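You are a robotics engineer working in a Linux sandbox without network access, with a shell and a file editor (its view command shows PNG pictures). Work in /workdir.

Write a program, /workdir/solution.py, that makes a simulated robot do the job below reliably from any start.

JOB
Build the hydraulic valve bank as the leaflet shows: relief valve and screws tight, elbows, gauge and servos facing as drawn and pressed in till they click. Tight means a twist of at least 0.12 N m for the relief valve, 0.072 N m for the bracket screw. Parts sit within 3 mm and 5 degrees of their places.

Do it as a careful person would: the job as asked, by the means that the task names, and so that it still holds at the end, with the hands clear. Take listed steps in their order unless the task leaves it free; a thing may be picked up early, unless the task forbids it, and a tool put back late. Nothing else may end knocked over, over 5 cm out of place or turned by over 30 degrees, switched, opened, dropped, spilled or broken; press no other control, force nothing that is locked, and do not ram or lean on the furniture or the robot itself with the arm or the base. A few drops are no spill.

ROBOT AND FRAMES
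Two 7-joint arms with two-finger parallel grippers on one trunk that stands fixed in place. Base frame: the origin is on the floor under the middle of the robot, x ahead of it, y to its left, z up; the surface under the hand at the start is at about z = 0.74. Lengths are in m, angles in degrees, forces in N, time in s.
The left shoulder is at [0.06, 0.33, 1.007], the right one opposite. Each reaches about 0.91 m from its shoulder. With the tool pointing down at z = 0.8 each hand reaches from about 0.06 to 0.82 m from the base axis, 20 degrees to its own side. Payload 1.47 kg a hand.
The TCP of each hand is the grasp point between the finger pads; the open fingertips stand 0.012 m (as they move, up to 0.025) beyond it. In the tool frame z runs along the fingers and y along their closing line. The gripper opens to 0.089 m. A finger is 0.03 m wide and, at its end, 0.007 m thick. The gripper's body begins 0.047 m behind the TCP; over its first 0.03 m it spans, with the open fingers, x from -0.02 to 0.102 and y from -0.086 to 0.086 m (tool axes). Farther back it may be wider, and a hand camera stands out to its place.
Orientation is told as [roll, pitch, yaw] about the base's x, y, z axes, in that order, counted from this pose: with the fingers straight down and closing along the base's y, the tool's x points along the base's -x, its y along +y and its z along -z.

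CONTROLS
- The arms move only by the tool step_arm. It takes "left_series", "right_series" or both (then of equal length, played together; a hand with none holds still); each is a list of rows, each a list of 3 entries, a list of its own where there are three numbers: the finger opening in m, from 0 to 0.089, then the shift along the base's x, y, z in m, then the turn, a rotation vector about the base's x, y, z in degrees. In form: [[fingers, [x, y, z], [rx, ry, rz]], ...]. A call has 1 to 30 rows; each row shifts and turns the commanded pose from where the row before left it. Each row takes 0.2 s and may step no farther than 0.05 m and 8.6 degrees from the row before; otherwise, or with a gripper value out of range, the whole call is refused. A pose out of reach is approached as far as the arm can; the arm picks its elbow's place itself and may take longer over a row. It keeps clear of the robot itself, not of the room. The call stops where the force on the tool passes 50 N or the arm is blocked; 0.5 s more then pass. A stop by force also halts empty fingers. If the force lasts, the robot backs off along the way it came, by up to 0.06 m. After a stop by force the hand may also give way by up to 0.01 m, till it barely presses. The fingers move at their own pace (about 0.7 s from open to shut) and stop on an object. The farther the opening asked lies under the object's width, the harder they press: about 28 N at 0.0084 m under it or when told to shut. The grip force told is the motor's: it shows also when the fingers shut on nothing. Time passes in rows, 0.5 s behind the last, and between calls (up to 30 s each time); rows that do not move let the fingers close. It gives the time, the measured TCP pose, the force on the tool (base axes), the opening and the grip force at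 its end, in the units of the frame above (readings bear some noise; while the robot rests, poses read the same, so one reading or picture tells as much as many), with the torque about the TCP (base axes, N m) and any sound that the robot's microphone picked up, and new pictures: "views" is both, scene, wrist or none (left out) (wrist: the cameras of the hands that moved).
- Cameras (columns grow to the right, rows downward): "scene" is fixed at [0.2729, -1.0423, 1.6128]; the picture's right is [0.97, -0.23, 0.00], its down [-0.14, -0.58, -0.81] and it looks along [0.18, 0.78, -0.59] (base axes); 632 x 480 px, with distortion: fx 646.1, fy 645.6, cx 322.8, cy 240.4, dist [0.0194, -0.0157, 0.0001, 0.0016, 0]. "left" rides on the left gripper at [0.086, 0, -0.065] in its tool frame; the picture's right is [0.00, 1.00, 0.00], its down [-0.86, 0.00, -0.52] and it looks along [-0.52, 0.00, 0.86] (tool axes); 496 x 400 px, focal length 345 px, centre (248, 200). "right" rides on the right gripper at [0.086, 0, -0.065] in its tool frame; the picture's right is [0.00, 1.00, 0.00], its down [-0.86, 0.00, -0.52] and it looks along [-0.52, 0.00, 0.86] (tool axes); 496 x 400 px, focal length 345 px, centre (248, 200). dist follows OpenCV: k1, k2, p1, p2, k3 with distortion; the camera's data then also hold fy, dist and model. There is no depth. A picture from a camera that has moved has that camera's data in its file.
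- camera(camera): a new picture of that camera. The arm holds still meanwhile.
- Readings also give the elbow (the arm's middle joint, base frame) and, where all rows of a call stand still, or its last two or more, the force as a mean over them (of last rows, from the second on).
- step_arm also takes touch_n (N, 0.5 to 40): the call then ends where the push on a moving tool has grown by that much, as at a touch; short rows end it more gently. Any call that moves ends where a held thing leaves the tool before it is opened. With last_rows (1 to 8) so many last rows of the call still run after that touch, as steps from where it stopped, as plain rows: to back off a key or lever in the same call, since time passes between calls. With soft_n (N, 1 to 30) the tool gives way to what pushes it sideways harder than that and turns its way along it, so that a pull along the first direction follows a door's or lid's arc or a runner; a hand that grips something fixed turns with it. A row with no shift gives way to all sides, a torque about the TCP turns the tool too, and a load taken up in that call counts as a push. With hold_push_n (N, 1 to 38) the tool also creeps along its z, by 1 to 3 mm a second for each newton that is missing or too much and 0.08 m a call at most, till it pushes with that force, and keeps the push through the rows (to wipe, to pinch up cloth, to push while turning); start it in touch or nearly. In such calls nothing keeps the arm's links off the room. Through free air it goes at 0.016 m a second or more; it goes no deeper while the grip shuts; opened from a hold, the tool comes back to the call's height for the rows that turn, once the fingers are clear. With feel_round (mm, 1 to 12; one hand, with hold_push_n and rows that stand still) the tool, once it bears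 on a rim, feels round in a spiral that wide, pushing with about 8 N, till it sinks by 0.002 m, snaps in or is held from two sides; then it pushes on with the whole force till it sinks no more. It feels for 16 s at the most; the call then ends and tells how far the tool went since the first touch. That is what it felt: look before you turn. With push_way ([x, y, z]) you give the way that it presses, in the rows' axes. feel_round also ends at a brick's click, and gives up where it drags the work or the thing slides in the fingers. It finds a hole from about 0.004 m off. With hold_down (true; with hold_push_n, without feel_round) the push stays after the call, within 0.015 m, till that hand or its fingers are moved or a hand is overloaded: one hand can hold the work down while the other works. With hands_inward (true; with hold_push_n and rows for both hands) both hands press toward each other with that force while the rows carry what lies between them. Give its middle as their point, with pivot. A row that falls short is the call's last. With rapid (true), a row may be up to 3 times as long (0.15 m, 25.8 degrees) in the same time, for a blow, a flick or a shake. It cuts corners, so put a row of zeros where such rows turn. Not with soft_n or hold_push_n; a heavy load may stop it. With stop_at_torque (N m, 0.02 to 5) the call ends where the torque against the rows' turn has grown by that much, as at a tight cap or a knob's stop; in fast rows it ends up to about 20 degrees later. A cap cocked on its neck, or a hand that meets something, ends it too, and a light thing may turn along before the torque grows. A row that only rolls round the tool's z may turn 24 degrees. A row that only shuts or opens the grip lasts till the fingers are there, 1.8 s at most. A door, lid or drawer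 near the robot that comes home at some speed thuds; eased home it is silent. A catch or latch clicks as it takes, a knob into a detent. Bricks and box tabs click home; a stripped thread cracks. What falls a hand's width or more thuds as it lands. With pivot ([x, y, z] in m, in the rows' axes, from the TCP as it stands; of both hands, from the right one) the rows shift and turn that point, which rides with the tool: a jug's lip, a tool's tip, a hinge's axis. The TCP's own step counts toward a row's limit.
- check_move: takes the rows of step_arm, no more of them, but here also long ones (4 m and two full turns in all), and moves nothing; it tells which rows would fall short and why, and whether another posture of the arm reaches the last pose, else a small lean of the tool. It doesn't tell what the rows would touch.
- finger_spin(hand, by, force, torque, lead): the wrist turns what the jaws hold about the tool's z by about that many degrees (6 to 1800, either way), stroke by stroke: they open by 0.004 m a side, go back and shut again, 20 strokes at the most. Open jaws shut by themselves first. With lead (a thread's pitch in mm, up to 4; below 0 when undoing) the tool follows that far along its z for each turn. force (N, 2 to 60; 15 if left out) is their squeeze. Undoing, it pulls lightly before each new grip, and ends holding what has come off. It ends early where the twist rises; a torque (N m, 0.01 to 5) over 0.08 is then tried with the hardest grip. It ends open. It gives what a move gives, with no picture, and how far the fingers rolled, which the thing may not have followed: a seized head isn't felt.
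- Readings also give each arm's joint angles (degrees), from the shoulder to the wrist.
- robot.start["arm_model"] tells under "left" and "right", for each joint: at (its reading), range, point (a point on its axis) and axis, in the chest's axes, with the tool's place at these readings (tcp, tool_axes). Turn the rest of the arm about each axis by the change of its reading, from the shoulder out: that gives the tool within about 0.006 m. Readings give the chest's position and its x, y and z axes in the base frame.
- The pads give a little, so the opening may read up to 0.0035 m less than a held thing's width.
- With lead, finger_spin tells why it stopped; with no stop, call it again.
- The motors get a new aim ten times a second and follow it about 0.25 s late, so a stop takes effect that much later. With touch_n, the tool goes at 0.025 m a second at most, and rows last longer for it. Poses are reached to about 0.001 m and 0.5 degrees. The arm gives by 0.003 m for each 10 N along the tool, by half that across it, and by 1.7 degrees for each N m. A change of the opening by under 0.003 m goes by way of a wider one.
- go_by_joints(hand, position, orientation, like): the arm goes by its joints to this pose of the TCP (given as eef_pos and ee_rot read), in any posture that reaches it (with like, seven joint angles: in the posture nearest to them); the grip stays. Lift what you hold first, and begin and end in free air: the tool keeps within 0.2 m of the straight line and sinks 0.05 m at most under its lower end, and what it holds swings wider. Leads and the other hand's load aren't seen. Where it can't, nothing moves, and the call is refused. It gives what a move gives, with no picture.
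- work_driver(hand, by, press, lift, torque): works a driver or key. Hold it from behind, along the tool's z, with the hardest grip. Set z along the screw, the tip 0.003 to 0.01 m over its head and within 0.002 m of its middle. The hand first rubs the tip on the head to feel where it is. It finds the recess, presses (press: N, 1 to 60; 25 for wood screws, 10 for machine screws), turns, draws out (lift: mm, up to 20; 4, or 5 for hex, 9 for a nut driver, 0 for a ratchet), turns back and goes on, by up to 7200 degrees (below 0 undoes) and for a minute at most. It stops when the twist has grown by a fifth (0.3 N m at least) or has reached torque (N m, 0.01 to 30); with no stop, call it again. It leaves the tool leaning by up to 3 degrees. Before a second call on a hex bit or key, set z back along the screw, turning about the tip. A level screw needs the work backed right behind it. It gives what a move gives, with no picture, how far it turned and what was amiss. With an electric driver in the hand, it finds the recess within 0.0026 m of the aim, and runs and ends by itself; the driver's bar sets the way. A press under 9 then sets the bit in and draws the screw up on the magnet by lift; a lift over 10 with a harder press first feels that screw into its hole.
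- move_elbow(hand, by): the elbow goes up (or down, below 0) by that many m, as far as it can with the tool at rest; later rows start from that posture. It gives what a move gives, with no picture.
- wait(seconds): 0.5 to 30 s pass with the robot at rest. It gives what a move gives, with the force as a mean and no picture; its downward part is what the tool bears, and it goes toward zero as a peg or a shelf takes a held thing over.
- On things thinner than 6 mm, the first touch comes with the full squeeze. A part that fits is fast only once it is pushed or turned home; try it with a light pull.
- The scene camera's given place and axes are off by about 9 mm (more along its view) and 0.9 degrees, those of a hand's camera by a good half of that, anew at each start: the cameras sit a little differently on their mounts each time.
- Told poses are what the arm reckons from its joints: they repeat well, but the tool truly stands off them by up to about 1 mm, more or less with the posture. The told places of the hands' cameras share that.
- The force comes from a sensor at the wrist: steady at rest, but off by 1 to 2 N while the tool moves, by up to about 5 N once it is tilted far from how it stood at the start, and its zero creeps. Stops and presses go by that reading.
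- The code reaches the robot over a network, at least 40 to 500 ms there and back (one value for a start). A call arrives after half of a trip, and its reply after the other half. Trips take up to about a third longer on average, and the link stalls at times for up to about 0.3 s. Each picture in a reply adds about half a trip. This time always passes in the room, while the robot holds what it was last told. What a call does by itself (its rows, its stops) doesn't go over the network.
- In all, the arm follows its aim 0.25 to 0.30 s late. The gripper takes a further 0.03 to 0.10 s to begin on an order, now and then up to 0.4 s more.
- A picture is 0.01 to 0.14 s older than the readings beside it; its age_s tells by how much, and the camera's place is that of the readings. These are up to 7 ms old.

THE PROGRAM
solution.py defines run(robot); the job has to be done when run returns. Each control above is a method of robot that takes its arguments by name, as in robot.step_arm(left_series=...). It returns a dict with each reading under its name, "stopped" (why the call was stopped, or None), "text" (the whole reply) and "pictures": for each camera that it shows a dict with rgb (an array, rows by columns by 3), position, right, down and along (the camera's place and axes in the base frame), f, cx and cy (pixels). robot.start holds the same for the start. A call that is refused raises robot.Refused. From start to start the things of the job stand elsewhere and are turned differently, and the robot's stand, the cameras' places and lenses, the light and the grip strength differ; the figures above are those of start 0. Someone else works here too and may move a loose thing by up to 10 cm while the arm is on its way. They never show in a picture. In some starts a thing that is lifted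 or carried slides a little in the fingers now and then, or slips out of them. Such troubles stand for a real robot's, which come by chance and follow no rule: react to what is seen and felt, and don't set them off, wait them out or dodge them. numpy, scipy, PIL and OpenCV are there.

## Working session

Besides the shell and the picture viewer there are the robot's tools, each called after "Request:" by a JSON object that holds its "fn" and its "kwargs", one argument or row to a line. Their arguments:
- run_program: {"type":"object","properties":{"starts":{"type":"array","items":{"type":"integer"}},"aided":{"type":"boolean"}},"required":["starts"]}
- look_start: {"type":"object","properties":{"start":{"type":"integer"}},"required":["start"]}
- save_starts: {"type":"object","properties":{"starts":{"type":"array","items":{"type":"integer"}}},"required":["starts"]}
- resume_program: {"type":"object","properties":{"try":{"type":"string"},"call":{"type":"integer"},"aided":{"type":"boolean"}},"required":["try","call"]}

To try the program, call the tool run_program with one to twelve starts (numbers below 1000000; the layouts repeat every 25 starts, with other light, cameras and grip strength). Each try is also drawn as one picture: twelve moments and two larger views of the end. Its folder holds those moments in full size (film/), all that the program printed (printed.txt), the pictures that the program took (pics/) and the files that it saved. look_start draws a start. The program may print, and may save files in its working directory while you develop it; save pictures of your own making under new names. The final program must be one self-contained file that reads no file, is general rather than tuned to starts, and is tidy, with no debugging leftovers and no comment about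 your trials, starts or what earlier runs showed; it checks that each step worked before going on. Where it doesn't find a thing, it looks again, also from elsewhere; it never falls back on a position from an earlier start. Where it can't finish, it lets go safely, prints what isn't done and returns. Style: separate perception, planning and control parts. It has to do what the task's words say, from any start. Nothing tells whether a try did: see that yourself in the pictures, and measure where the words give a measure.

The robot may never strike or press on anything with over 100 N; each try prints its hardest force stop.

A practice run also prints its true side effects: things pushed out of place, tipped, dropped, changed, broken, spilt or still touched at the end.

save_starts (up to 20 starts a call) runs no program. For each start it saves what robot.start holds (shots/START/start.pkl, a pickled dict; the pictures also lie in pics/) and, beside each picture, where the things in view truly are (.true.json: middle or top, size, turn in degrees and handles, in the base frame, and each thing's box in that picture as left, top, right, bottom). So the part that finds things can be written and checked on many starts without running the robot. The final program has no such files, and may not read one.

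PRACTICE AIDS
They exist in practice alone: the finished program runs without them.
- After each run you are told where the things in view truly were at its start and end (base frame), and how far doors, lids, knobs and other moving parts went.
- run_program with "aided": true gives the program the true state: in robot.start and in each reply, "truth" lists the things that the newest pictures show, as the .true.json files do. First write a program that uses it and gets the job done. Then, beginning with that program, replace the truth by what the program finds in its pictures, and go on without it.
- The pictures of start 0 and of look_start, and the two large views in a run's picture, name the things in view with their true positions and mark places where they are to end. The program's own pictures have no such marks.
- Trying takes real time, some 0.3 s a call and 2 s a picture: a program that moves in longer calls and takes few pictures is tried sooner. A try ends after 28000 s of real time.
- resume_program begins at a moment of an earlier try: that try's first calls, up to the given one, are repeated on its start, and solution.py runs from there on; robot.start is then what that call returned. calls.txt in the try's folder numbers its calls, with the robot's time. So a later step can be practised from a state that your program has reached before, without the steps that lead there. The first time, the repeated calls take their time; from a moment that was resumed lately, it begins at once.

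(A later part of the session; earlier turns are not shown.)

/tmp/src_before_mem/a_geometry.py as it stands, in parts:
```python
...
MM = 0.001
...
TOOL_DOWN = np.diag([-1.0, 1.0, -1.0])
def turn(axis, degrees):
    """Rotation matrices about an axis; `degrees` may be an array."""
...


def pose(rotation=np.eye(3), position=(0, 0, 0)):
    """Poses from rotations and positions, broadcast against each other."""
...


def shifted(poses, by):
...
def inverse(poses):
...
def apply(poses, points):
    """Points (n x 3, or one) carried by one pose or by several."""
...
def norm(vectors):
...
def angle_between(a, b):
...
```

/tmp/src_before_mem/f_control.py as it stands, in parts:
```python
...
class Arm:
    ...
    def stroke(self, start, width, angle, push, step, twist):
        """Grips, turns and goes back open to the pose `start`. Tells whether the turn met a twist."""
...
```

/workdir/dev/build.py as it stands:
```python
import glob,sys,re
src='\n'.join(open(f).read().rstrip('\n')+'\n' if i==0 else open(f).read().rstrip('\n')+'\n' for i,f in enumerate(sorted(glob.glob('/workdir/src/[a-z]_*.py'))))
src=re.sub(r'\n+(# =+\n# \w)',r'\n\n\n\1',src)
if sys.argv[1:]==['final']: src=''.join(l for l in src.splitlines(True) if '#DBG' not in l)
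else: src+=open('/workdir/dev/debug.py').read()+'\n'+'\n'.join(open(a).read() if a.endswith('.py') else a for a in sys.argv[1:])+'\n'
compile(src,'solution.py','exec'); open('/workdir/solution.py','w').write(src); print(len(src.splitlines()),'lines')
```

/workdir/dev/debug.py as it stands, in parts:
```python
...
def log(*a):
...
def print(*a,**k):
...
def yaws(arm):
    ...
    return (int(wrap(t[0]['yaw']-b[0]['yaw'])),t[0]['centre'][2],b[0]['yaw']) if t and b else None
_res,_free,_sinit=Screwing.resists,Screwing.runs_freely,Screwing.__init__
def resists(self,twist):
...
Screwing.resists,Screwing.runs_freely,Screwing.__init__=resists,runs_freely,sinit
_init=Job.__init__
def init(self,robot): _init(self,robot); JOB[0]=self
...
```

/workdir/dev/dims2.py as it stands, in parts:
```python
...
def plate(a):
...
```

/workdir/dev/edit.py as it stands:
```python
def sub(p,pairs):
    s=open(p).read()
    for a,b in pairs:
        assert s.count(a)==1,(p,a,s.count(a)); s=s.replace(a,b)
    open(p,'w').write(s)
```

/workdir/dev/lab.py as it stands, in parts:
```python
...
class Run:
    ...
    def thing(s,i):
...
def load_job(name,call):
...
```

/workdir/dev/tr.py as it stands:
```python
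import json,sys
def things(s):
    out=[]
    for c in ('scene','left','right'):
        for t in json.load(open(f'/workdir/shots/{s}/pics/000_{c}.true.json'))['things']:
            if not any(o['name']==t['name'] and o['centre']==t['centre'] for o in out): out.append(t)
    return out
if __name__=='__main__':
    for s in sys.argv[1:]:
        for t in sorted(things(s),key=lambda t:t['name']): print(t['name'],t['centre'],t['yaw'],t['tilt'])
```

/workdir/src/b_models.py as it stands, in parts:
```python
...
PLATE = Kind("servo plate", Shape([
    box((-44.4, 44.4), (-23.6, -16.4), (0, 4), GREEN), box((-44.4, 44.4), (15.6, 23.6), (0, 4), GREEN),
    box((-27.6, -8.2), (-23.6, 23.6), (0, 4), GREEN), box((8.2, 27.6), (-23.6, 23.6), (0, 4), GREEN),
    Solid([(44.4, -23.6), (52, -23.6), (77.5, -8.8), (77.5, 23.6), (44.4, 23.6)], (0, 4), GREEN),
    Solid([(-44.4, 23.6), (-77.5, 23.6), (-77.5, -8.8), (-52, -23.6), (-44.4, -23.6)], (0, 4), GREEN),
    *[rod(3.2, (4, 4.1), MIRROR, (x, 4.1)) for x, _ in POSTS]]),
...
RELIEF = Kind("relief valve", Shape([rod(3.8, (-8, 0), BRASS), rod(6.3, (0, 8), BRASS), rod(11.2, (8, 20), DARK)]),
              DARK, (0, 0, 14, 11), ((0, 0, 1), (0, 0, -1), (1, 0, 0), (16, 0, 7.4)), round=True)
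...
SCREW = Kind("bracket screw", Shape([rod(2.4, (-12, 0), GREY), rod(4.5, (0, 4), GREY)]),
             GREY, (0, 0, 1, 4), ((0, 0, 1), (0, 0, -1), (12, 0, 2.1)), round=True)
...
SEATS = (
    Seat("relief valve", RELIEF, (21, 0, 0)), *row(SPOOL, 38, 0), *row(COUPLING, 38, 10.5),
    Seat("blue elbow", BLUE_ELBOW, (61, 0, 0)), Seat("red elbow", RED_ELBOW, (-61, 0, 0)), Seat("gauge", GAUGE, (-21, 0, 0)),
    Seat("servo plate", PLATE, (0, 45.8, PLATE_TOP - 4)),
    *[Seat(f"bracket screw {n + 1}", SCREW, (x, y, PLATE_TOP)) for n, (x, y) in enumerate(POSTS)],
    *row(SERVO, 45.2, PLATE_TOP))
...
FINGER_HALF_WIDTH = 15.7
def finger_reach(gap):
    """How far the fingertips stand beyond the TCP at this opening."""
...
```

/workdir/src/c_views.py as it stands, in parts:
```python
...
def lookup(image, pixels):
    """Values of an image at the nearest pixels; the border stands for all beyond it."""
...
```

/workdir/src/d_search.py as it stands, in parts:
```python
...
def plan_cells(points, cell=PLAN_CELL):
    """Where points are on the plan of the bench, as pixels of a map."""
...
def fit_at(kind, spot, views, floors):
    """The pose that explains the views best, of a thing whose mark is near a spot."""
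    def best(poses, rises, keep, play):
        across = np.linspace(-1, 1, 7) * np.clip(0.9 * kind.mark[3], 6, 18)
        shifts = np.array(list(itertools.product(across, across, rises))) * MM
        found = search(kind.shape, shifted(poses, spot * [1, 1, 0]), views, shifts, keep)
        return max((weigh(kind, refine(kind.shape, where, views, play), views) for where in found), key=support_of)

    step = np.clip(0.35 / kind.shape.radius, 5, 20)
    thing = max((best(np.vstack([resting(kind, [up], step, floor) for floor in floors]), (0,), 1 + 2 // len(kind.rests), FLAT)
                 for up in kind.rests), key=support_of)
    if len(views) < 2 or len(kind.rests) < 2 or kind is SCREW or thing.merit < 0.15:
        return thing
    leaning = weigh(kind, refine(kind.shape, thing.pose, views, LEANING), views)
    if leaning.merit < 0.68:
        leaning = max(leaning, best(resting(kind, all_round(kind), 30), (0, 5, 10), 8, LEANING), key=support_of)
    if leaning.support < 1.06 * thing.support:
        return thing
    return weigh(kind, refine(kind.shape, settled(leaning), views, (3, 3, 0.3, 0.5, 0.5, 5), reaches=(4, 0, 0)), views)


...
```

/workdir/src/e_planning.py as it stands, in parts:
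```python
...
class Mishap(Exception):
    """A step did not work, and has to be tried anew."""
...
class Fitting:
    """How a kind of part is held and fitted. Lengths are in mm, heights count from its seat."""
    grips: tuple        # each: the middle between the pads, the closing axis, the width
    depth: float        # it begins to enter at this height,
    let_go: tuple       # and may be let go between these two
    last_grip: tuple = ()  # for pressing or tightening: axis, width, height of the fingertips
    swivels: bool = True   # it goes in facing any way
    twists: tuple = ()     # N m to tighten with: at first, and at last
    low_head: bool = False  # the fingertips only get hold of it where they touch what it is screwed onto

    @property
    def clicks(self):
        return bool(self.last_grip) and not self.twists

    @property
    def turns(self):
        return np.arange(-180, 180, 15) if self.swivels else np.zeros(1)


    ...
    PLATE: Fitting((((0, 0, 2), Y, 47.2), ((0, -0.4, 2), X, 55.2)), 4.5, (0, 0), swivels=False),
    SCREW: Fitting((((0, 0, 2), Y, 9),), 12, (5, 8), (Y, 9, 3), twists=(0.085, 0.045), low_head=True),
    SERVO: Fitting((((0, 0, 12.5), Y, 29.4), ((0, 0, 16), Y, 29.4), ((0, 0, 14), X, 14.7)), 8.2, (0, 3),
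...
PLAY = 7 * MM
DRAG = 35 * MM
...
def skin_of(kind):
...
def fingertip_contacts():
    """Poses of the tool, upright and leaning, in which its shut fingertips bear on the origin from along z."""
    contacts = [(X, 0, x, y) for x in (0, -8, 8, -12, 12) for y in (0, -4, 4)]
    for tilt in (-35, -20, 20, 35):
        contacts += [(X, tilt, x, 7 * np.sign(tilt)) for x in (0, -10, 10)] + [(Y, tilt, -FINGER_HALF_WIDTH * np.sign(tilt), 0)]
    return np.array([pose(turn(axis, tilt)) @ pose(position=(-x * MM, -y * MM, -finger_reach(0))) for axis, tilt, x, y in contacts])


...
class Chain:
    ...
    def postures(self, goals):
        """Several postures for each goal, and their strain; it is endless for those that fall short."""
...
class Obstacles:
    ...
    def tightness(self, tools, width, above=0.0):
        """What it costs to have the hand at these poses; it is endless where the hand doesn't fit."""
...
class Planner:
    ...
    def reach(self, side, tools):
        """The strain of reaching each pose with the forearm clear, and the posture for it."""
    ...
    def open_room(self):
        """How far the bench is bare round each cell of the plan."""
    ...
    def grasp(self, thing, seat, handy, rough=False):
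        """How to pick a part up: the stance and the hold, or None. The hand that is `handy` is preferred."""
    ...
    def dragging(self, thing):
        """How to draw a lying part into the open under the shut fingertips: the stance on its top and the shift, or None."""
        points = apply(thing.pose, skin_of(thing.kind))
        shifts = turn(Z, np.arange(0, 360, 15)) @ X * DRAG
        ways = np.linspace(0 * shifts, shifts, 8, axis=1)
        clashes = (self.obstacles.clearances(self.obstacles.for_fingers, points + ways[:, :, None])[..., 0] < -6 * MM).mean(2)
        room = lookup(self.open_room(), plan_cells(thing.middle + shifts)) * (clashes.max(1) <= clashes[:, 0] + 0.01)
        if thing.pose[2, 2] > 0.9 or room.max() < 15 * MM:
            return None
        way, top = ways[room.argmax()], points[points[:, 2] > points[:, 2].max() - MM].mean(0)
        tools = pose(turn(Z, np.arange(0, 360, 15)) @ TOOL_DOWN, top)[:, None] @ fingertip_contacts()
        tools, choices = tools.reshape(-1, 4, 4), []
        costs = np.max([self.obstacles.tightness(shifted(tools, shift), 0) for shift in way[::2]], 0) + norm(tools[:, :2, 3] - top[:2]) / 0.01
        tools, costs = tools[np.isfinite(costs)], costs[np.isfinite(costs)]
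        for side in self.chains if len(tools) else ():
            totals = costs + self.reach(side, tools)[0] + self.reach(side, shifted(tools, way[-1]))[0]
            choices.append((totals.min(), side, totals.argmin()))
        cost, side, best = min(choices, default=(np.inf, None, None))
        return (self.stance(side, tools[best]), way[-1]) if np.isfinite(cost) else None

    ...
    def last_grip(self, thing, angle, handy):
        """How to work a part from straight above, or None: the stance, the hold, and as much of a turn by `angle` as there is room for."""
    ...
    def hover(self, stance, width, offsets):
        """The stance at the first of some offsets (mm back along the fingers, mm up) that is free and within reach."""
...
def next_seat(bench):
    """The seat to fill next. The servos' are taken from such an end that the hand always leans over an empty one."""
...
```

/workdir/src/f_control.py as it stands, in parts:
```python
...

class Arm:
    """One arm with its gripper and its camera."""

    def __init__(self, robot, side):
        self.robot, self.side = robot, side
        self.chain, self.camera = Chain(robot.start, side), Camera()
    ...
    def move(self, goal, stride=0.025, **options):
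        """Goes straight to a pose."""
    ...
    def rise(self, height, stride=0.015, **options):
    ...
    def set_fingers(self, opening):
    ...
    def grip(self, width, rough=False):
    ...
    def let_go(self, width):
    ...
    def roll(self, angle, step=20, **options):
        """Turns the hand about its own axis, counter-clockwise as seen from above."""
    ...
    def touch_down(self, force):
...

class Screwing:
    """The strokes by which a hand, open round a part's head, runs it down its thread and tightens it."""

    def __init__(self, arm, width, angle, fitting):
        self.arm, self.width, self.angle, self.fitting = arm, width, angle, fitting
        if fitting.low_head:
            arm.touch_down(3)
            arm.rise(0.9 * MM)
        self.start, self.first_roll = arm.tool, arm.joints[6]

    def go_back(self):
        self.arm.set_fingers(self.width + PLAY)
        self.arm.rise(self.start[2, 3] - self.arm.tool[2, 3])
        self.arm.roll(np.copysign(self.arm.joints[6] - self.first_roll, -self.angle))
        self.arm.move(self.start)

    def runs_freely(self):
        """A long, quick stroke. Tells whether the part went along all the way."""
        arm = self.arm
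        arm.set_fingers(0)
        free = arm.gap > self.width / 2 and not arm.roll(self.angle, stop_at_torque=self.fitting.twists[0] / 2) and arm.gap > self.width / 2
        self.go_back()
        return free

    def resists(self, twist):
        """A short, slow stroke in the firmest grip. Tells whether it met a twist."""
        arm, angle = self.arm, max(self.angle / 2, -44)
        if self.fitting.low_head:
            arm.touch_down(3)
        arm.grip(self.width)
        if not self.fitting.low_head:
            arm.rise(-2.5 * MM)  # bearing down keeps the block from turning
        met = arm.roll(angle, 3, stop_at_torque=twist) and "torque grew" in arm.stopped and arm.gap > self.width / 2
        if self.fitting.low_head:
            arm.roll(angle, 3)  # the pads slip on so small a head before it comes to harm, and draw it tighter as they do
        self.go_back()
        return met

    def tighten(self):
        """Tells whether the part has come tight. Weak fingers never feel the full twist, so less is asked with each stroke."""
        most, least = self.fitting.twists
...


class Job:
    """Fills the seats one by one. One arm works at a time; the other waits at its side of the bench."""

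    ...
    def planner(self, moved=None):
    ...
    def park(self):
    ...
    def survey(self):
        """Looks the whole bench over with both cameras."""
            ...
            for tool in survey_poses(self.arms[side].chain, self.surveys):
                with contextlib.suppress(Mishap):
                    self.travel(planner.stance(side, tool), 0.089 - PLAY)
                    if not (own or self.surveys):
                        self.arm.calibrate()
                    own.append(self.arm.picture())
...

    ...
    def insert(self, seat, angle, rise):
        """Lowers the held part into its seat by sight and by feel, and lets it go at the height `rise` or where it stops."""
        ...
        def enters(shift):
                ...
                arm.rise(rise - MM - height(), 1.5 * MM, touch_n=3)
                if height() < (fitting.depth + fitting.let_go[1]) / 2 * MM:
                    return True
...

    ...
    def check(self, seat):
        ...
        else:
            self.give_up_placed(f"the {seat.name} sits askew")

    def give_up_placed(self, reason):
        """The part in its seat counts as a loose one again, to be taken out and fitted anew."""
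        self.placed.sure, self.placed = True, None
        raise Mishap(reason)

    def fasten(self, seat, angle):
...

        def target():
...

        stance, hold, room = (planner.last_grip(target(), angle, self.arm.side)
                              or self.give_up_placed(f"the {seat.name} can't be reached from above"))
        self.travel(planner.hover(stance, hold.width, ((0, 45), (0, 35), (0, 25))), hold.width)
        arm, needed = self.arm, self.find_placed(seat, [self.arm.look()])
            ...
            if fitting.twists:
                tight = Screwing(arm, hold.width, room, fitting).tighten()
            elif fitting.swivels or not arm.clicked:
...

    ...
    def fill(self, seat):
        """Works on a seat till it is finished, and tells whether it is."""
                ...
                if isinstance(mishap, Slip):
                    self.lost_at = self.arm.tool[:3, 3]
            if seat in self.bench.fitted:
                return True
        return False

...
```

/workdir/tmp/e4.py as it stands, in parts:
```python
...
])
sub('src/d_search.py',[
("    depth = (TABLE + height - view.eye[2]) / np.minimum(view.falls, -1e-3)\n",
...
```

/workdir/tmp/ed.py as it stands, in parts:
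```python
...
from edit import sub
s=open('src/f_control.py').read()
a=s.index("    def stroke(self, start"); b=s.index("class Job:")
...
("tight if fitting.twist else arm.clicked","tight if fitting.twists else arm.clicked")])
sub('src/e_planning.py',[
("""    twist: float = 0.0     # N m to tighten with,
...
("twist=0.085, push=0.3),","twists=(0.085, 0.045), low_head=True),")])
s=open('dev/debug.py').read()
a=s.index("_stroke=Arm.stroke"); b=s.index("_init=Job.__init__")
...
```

View /workdir/tmp/a.png

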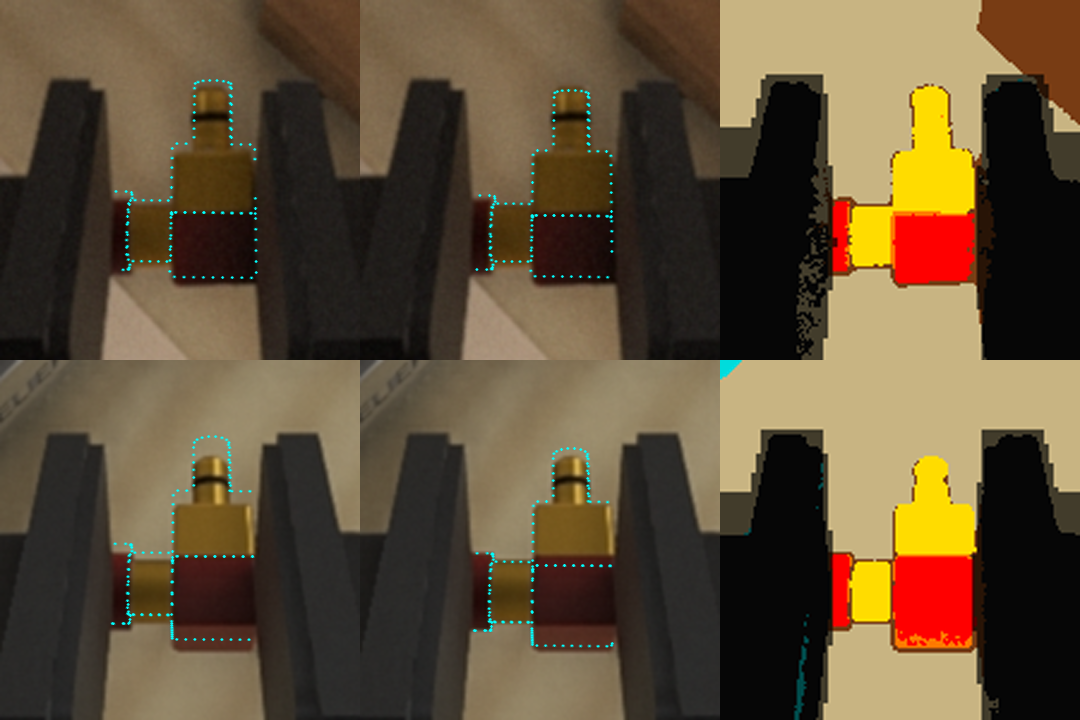

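```bash
cd /workdir; cat > tmp/e.py <<'EOF'
import sys; sys.path.insert(0,'dev')
from edit import sub
s=open('src/f_control.py').read()
a,b=s.index('class Screwing:'),s.index('class Job:')
s=s[:a]+'''class Screwing:
    """The strokes by which a hand, open round a part's head, runs it down its thread and tightens it."""

    FREE_TURN = 1000  # degrees that the relief valve goes before it nears its seat

    def __init__(self, arm, width, angle):
        self.arm, self.width, self.angle = arm, width, angle
        self.start, self.first_roll = arm.tool, arm.joints[6]

    def go_back(self):
        self.arm.set_fingers(self.width + PLAY)
        self.arm.rise(self.start[2, 3] - self.arm.tool[2, 3])
        self.arm.roll(np.copysign(self.arm.joints[6] - self.first_roll, -self.angle))
        self.arm.move(self.start)

    def spin(self, angle):
        """Long, quick strokes, till the part has gone so far or holds back."""
        arm = self.arm
        for done in np.arange(0, angle, -self.angle):
            arm.set_fingers(0)
            free = arm.gap > self.width / 2 and not arm.roll(max(self.angle, done - angle), stop_at_torque=0.08) and arm.gap > self.width / 2
            self.go_back()
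            if not free:
                break

    def run_down(self):
        self.spin(self.FREE_TURN)

    def meets(self, twist):
        """Turns the gripped part slowly, and tells whether it met a twist."""
        arm = self.arm
        return arm.roll(max(self.angle / 2, -44), 3, stop_at_torque=twist) and "torque grew" in arm.stopped and arm.gap > self.width / 2

    def resists(self, twist):
        """One tightening stroke. Bearing down keeps the block from turning."""
        self.arm.grip(self.width)
        self.arm.rise(-2.5 * MM)
        met = self.meets(twist)
        self.go_back()
        return met

    def tighten(self, most, least):
        """Tells whether the part has come tight. Weak fingers never feel the full twist, so less is asked with each stroke."""
        self.run_down()
        return any(self.resists(most / 2) and any(map(self.resists, np.linspace(most, least, 7))) for _ in range(8))


class LowScrewing(Screwing):
    """Strokes for a bracket screw. The fingertips only hold its head firmly where they touch the plate."""

    HEAD, LEAD, THREAD = 4 * MM, 0.8 * MM, 5 * MM

    def __init__(self, arm, width, angle):
        arm.touch_down(3)
        self.plate = arm.tool[2, 3] - finger_reach(arm.gap)
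        arm.rise(1.5 * MM)
        super().__init__(arm, width, angle)

    def head_height(self):
        """How far the head stands over the plate, as the shut fingertips feel it."""
        arm = self.arm
        arm.rise(15 * MM)
        arm.set_fingers(0)
        arm.touch_down(3)
        height = arm.tool[2, 3] - finger_reach(0) - self.plate - self.HEAD
        arm.rise(2 * MM)
        if height > self.THREAD + 2 * MM:
            raise Askew("the screw has not found its hole")
        self.go_back()
        return height

    def run_down(self):
        for _ in range(6):
            height = self.head_height()
            self.spin((height + 0.6 * MM) / self.LEAD * 360)
            if height < MM:
                return
        raise Mishap("the screw does not go down")

    def resists(self, twist):
        """One tightening stroke. The pads slip on so small a head before it comes to harm, and draw it tighter as they do."""
        self.arm.touch_down(3)
        self.arm.grip(self.width)
        met = self.meets(twist)
        self.arm.roll(max(self.angle / 2, -44), 3)
        self.go_back()
        return met


'''+s[b:]
open('src/f_control.py','w').write(s)
sub('src/f_control.py',[
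('''class Arm:
''','''class Askew(Mishap):
    """The part in a seat has to be taken out and fitted anew."""


class Arm:
'''),
('''if height() < (fitting.depth + fitting.let_go[1]) / 2 * MM:''','''if height() < (fitting.depth * MM + (rise if fitting.twists else fitting.let_go[1] * MM)) / 2:'''),
('''            self.give_up_placed(f"the {seat.name} sits askew")

    def give_up_placed(self, reason):
        """The part in its seat counts as a loose one again, to be taken out and fitted anew."""
        self.placed.sure, self.placed = True, None
        raise Mishap(reason)
''','''            raise Askew(f"the {seat.name} sits askew")
'''),
('''        stance, hold, room = (planner.last_grip(target(), angle, self.arm.side)
                              or self.give_up_placed(f"the {seat.name} can't be reached from above"))
''','''        grip = planner.last_grip(target(), angle, self.arm.side)
        if not grip:
            raise Askew(f"the {seat.name} can't be reached from above")
        stance, hold, room = grip
'''),
('''tight = Screwing(arm, hold.width, room, fitting).tighten()''','''tight = (LowScrewing if seat.kind is SCREW else Screwing)(arm, hold.width, room).tighten(*fitting.twists)'''),
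('''                    self.lost_at = self.arm.tool[:3, 3]
''','''                    self.lost_at = self.arm.tool[:3, 3]
                elif isinstance(mishap, Askew):
                    self.placed.sure, self.placed = seat.kind is not SCREW, None
'''),
])
sub('src/e_planning.py',[
('''    low_head: bool = False  # the fingertips only get hold of it where they touch what it is screwed onto
''',''),
(', low_head=True)',')'),
('''    return np.array([pose(turn(axis, tilt))''','''    contacts += [(Y, tilt, -FINGER_HALF_WIDTH * np.sign(tilt), 0) for tilt in (-50, 50)] + [(X, tilt, 0, 7 * np.sign(tilt)) for tilt in (-50, 50)]
    return np.array([pose(turn(axis, tilt))'''),
('''        way, top = ways[room.argmax()], points''','''        far = np.min([norm((thing.middle + shifts - chain.shoulder)[:, :2]) for chain in self.chains.values()], 0)
        worth = np.where(room < 15 * MM, -1, room - 3 * np.clip(far - 0.7, 0, None))
        way, top = ways[worth.argmax()], points'''),
])
sub('src/d_search.py',[('or kind is SCREW or thing.merit < 0.15','or thing.merit < 0.15 or (kind is SCREW and thing.merit > 0.55)')])
s=open('dev/debug.py').read()
a,b=s.index('_res,_free,_sinit='),s.index('_init=Job.__init__')
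s=s[:a]+'''def hook(cls,name):
    f=cls.__dict__[name]
    def g(self,*a):
        r=f(self,*a); log('  STROKE',name,*[round(x,3) for x in a if isinstance(x,float)],round(r*1000,2) if name=='head_height' else r,yaws(self.arm)); return r
    setattr(cls,name,g)
for c,n in ((Screwing,'resists'),(Screwing,'spin'),(Screwing,'__init__'),(LowScrewing,'resists'),(LowScrewing,'head_height')): hook(c,n)
'''+s[b:]
open('dev/debug.py','w').write(s)
EOF
python tmp/e.py; cat > tmp/t.py <<'EOF'
exec(open('dev/lab.py').read())
job=load_job('043_12',903); t=job.bench.loose[0]; seat=next_seat(job.bench)
for i in range(8):
    P=job.planner(t); t0=time.time()
    g=P.grasp(t,seat,'right'); d=None if g else P.dragging(t)
    print(t.middle,'grasp',g and (g[0].tool[:3,3],angle_between(g[0].tool[:3,2],-Z)),'drag',d and (d[0].tool[:3,3],angle_between(d[0].tool[:3,2],-Z),d[0].joints,d[1]),time.time()-t0)
    if not d: break
    print('  hover',P.hover(d[0],0,((0,35),(0,20))).tool[:3,3])
    t.pose=shifted(t.pose,d[1])
EOF
python tmp/t.py; cat dev/exp_screw.py | head -40
```

```text
[ 0.94 -0.42  0.75] grasp None drag None 1.9934353828430176
def next_seat(bench):
    return [s for s in SEATS if s.kind in (PLATE,SCREW) and s not in bench.fitted][0]
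def _build(self):
    for self.arm in self.arms.values(): self.park()
    self.survey()
    while len(self.bench.fitted)<2 and self.fill(next_seat(self.bench)): pass
Job.build=_build
_log=log; MUTE=[False]
def log(*a):
    if not (MUTE[0] and a[0]==' .'): _log(*a)
def yaws(self):
    self.robot.camera(camera=self.side)
    t=[x for x in TRUTH['now'] if x['name']=='bracket screw' and norm(np.array(x['centre'][:2])-self.tool[:2,3])<0.01]
    b=[x for x in TRUTH['now'] if x['name']=='valve block']
    return (int(wrap(t[0]['yaw']-b[0]['yaw'])),t[0]['centre'][2]) if t and b else None
def trial(self,start,width,pre,post,thr,ang,tag):
    self.move(start); self.touch_down(3); z0=self.tool[2,3]; f0=self.push
    if pre: self.rise(pre*MM)
    z=lambda: round((self.tool[2,3]-z0)*1000,1)
    za=z(); self.set_fingers(0); gap=self.gap; z1=z(); f1=self.push
    if post: self.rise(post*MM)
    z2=z(); f2=self.push; roll=self.joints[6]
    self.roll(-ang,3,stop_at_torque=thr); met='torque grew' in self.stopped; turned=abs(self.joints[6]-roll); g2=self.gap; z3=z(); f3=self.push
    if tag=='tight' and g2>.004: self.roll(-24,3)
    self.set_fingers(width+PLAY); self.rise(2*MM); self.roll(abs(self.joints[6]-roll))
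    self.rise(20*MM); y=yaws(self)
    log('TRIAL',tag,pre,post,thr,'MET' if met else '-',round(turned),'gap',round(gap*1000,1),round(g2*1000,1),'z',za,z1,z2,z3,'f',f0,f1,f2,f3,y)
VARS=((0,0),(0,0.7),(0.9,-0.3),(-0.6,1.3))
_screw=Arm.screw_in; DONE=[]
def screw_in(self,width,angle,fitting):
    MUTE[0]=True
    start=shifted(self.tool,1.5*MM*Z)
    if not DONE:
        DONE.append(1); self.rise(20*MM); log('TRIAL start',yaws(self))
        for thr in (0.02,0.04):
            for v in VARS: trial(self,start,width,*v,thr,57,'loose')
        self.move(start)
    self.move(start); self.touch_down(3); self.rise(0.9*MM); s2=self.tool
    for _ in range(16):
        try:
```

```bash
cd /workdir; cat > tmp/t.py <<'EOF'
exec(open('dev/lab.py').read())
job=load_job('043_12',903); thing=job.bench.loose[0]; seat=next_seat(job.bench)
self=job.planner(thing)
points = apply(thing.pose, skin_of(thing.kind))
shifts = turn(Z, np.arange(0, 360, 15)) @ X * DRAG
print(lookup(self.open_room(), plan_cells(thing.middle + shifts))*1000)
top=points[points[:, 2] > points[:, 2].max() - MM].mean(0); print(top, thing.pose)
tools = (pose(turn(Z, np.arange(0, 360, 15)) @ TOOL_DOWN, top)[:, None] @ fingertip_contacts()).reshape(-1,4,4)
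ti=self.obstacles.tightness(tools,0); st=self.reach('right',tools)[0]
tilt=angle_between(tools[:,:3,2],-Z).round()
for t in np.unique(tilt): print(t,np.isfinite(ti[tilt==t]).sum(),np.isfinite(st[tilt==t]).sum(),np.isfinite((ti+st)[tilt==t]).sum())
ch=self.chains['right']; q,s=ch.postures(tools); ok=np.isfinite(s).any(1); print(ok.sum(), tools[ok][:,:3,3], ti[ok])
EOF
python tmp/t.py; python dev/hmap.py 043_12 903 0.85 -0.42 0.25
```

```text
[106.4   99.98  95.59  94.    86.79  79.58  71.97  61.58  52.79  44.    38.39  37.97  39.16  45.58  53.2   61.6   71.51  69.51  72.3   74.3   80.3   87.88  95.48 105.45]
[ 0.94 -0.42  0.75] [[ 0.    0.35  0.94  0.94]
 [-0.    0.94 -0.35 -0.42]
 [-1.   -0.    0.    0.75]
 [ 0.    0.    0.    1.  ]]
0.0 278 0 0
20.0 113 0 0
35.0 101 0 0
50.0 39 0 0
0 [] []Traceback (most recent call last):
  File "/workdir/dev/hmap.py", line 4, in <module>
    h=job.bench.heights()*STEP+TABLE; c=np.int32(plan_cells(np.array([float(sys.argv[3]),float(sys.argv[4]),0])*MM,MM)); r=int(sys.argv[5])
                                                                                                                           ~~~^^^^^^^^^^^^^
ValueError: invalid literal for int() with base 10: '0.25'
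```

View /workdir/tmp/a.png

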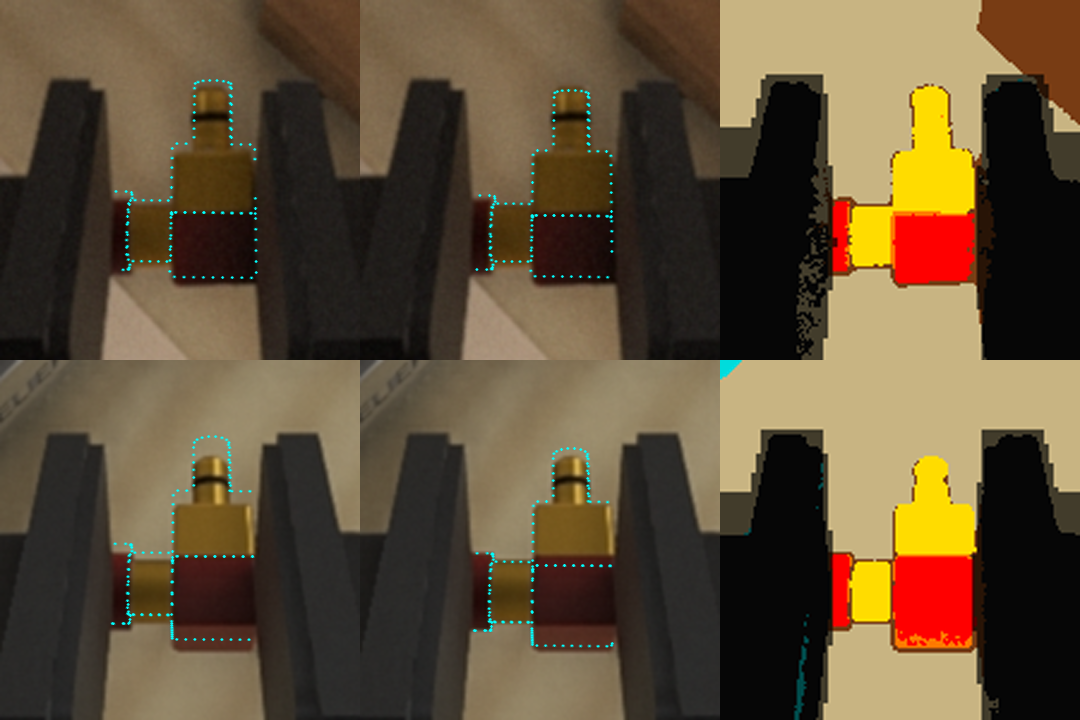

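```bash
cd /workdir; python - <<'EOF'
import sys; sys.path.insert(0,'dev')
from edit import sub
sub('src/e_planning.py',[
('''        way, top = ways[worth.argmax()], points[points[:, 2] > points[:, 2].max() - MM].mean(0)
''','''        way, tops = ways[worth.argmax()], points[points[:, 2] > points[:, 2].max() - MM]
        top = tops[tops @ way[-1] >= np.median(tops @ way[-1])].mean(0)
'''),])
EOF
cat > tmp/t.py <<'EOF'
exec(open('dev/lab.py').read())
job=load_job('043_12',903); t=job.bench.loose[0]; seat=next_seat(job.bench)
for i in range(8):
    P=job.planner(t); t0=time.time()
    g=P.grasp(t,seat,'right'); d=None if g else P.dragging(t)
    print(t.middle*1000,'grasp',g and (g[0].tool[:3,3],angle_between(g[0].tool[:3,2],-Z)),'drag',d and (d[0].tool[:3,3]*1000,angle_between(d[0].tool[:3,2],-Z).round(),d[0].joints.round(),d[1]*1000),round(time.time()-t0))
    if not d: break
    print('  hover',P.hover(d[0],0,((0,35),(0,20))).tool[:3,3])
    t.pose=shifted(t.pose,d[1])
EOF
python tmp/t.py; cat dev/resume.py
```

```text
[ 939.05 -417.84  747.45] grasp None drag (array([ 926.08, -419.09,  782.01]), np.float64(50.0), array([ -9.,  85.,   9.,  35.,   1.,  11., -14.]), array([-35.,   0.,   0.])) 2
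  hover [ 0.93 -0.42  0.82]
# python dev/resume.py 025_7 CALL [extra lines]  -> builds solution.py resuming at the last checkpoint <= CALL
import sys,pickle,base64,subprocess
D=pickle.load(open(f"/workdir/runs/{sys.argv[1].replace('_','_start')}/log.pkl",'rb'))['states']
n=max(k for k in D if k<=int(sys.argv[2])); print('resume at call',n)
open('/workdir/tmp/state.py','w').write(f"RESUME=({n},{base64.b85encode(D[n])!r})\n")
subprocess.run([sys.executable,'/workdir/dev/build.py','/workdir/tmp/state.py']+sys.argv[3:])Traceback (most recent call last):
  File "/workdir/tmp/t.py", line 5, in <module>
    g=P.grasp(t,seat,'right'); d=None if g else P.dragging(t)
  File "/workdir/src/e_planning.py", line 394, in grasp
    return self.stance(side, tool), replace(holds[hold], tool=inverse(thing.pose) @ tool)
           ~~~~~~~~~~~^^^^^^^^^^^^
  File "/workdir/src/e_planning.py", line 297, in stance
    raise Mishap("a pose is out of reach")
Mishap: a pose is out of reach
```

```bash
cd /workdir; python - <<'EOF'
import sys; sys.path.insert(0,'dev')
from edit import sub
sub('src/e_planning.py',[
('''        return self.stance(side, tool), replace(holds[hold], tool=inverse(thing.pose) @ tool)
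''','''        with contextlib.suppress(Mishap):
            return self.stance(side, tool), replace(holds[hold], tool=inverse(thing.pose) @ tool)
        return None
'''),])
EOF
python tmp/t.py
cat > dev/exp_screw.py <<'EOF'
def next_seat(bench):
    return [s for s in SEATS if s.kind in (RELIEF,PLATE,SCREW) and s not in bench.fitted][0]
def _build(self):
    for self.arm in self.arms.values(): self.park()
    self.survey()
    while len(self.bench.fitted)<4 and self.fill(next_seat(self.bench)): pass
Job.build=_build
MOST_STEPS=14
EOF
python dev/build.py dev/exp_screw.py
```

```text
[ 939.05 -417.84  747.45] grasp None drag (array([ 926.08, -419.09,  782.01]), np.float64(50.0), array([ -9.,  85.,   9.,  35.,   1.,  11., -14.]), array([-35.,   0.,   0.])) 2
  hover [ 0.93 -0.42  0.82]
[ 904.05 -417.84  747.45] grasp None drag (array([ 891.67, -419.26,  782.02]), np.float64(50.0), array([  -1.,   71.,  -12.,   60.,  -22.,    0., -143.]), array([-33.81,  -9.06,   0.  ])) 3
  hover [ 0.89 -0.42  0.82]
[ 870.24 -426.9   747.45] grasp None drag (array([ 865.03, -430.04,  783.19]), np.float64(35.0), array([  -2.,   67.,   -7.,   56.,  -21.,   27., -137.]), array([-33.81,  -9.06,   0.  ])) 1
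  hover [ 0.87 -0.43  0.82]
[ 836.43 -435.96  747.45] grasp None drag (array([ 831.3 , -434.41,  783.16]), np.float64(35.0), array([  -2.,   61.,   -4.,   64.,  -37.,   34., -110.]), array([-33.81,   9.06,   0.  ])) 2
  hover [ 0.83 -0.43  0.82]
[ 802.62 -426.9   747.45] grasp (array([ 0.81, -0.43,  0.77]), np.float64(25.082653042551176)) drag None 3
2273 lines
```

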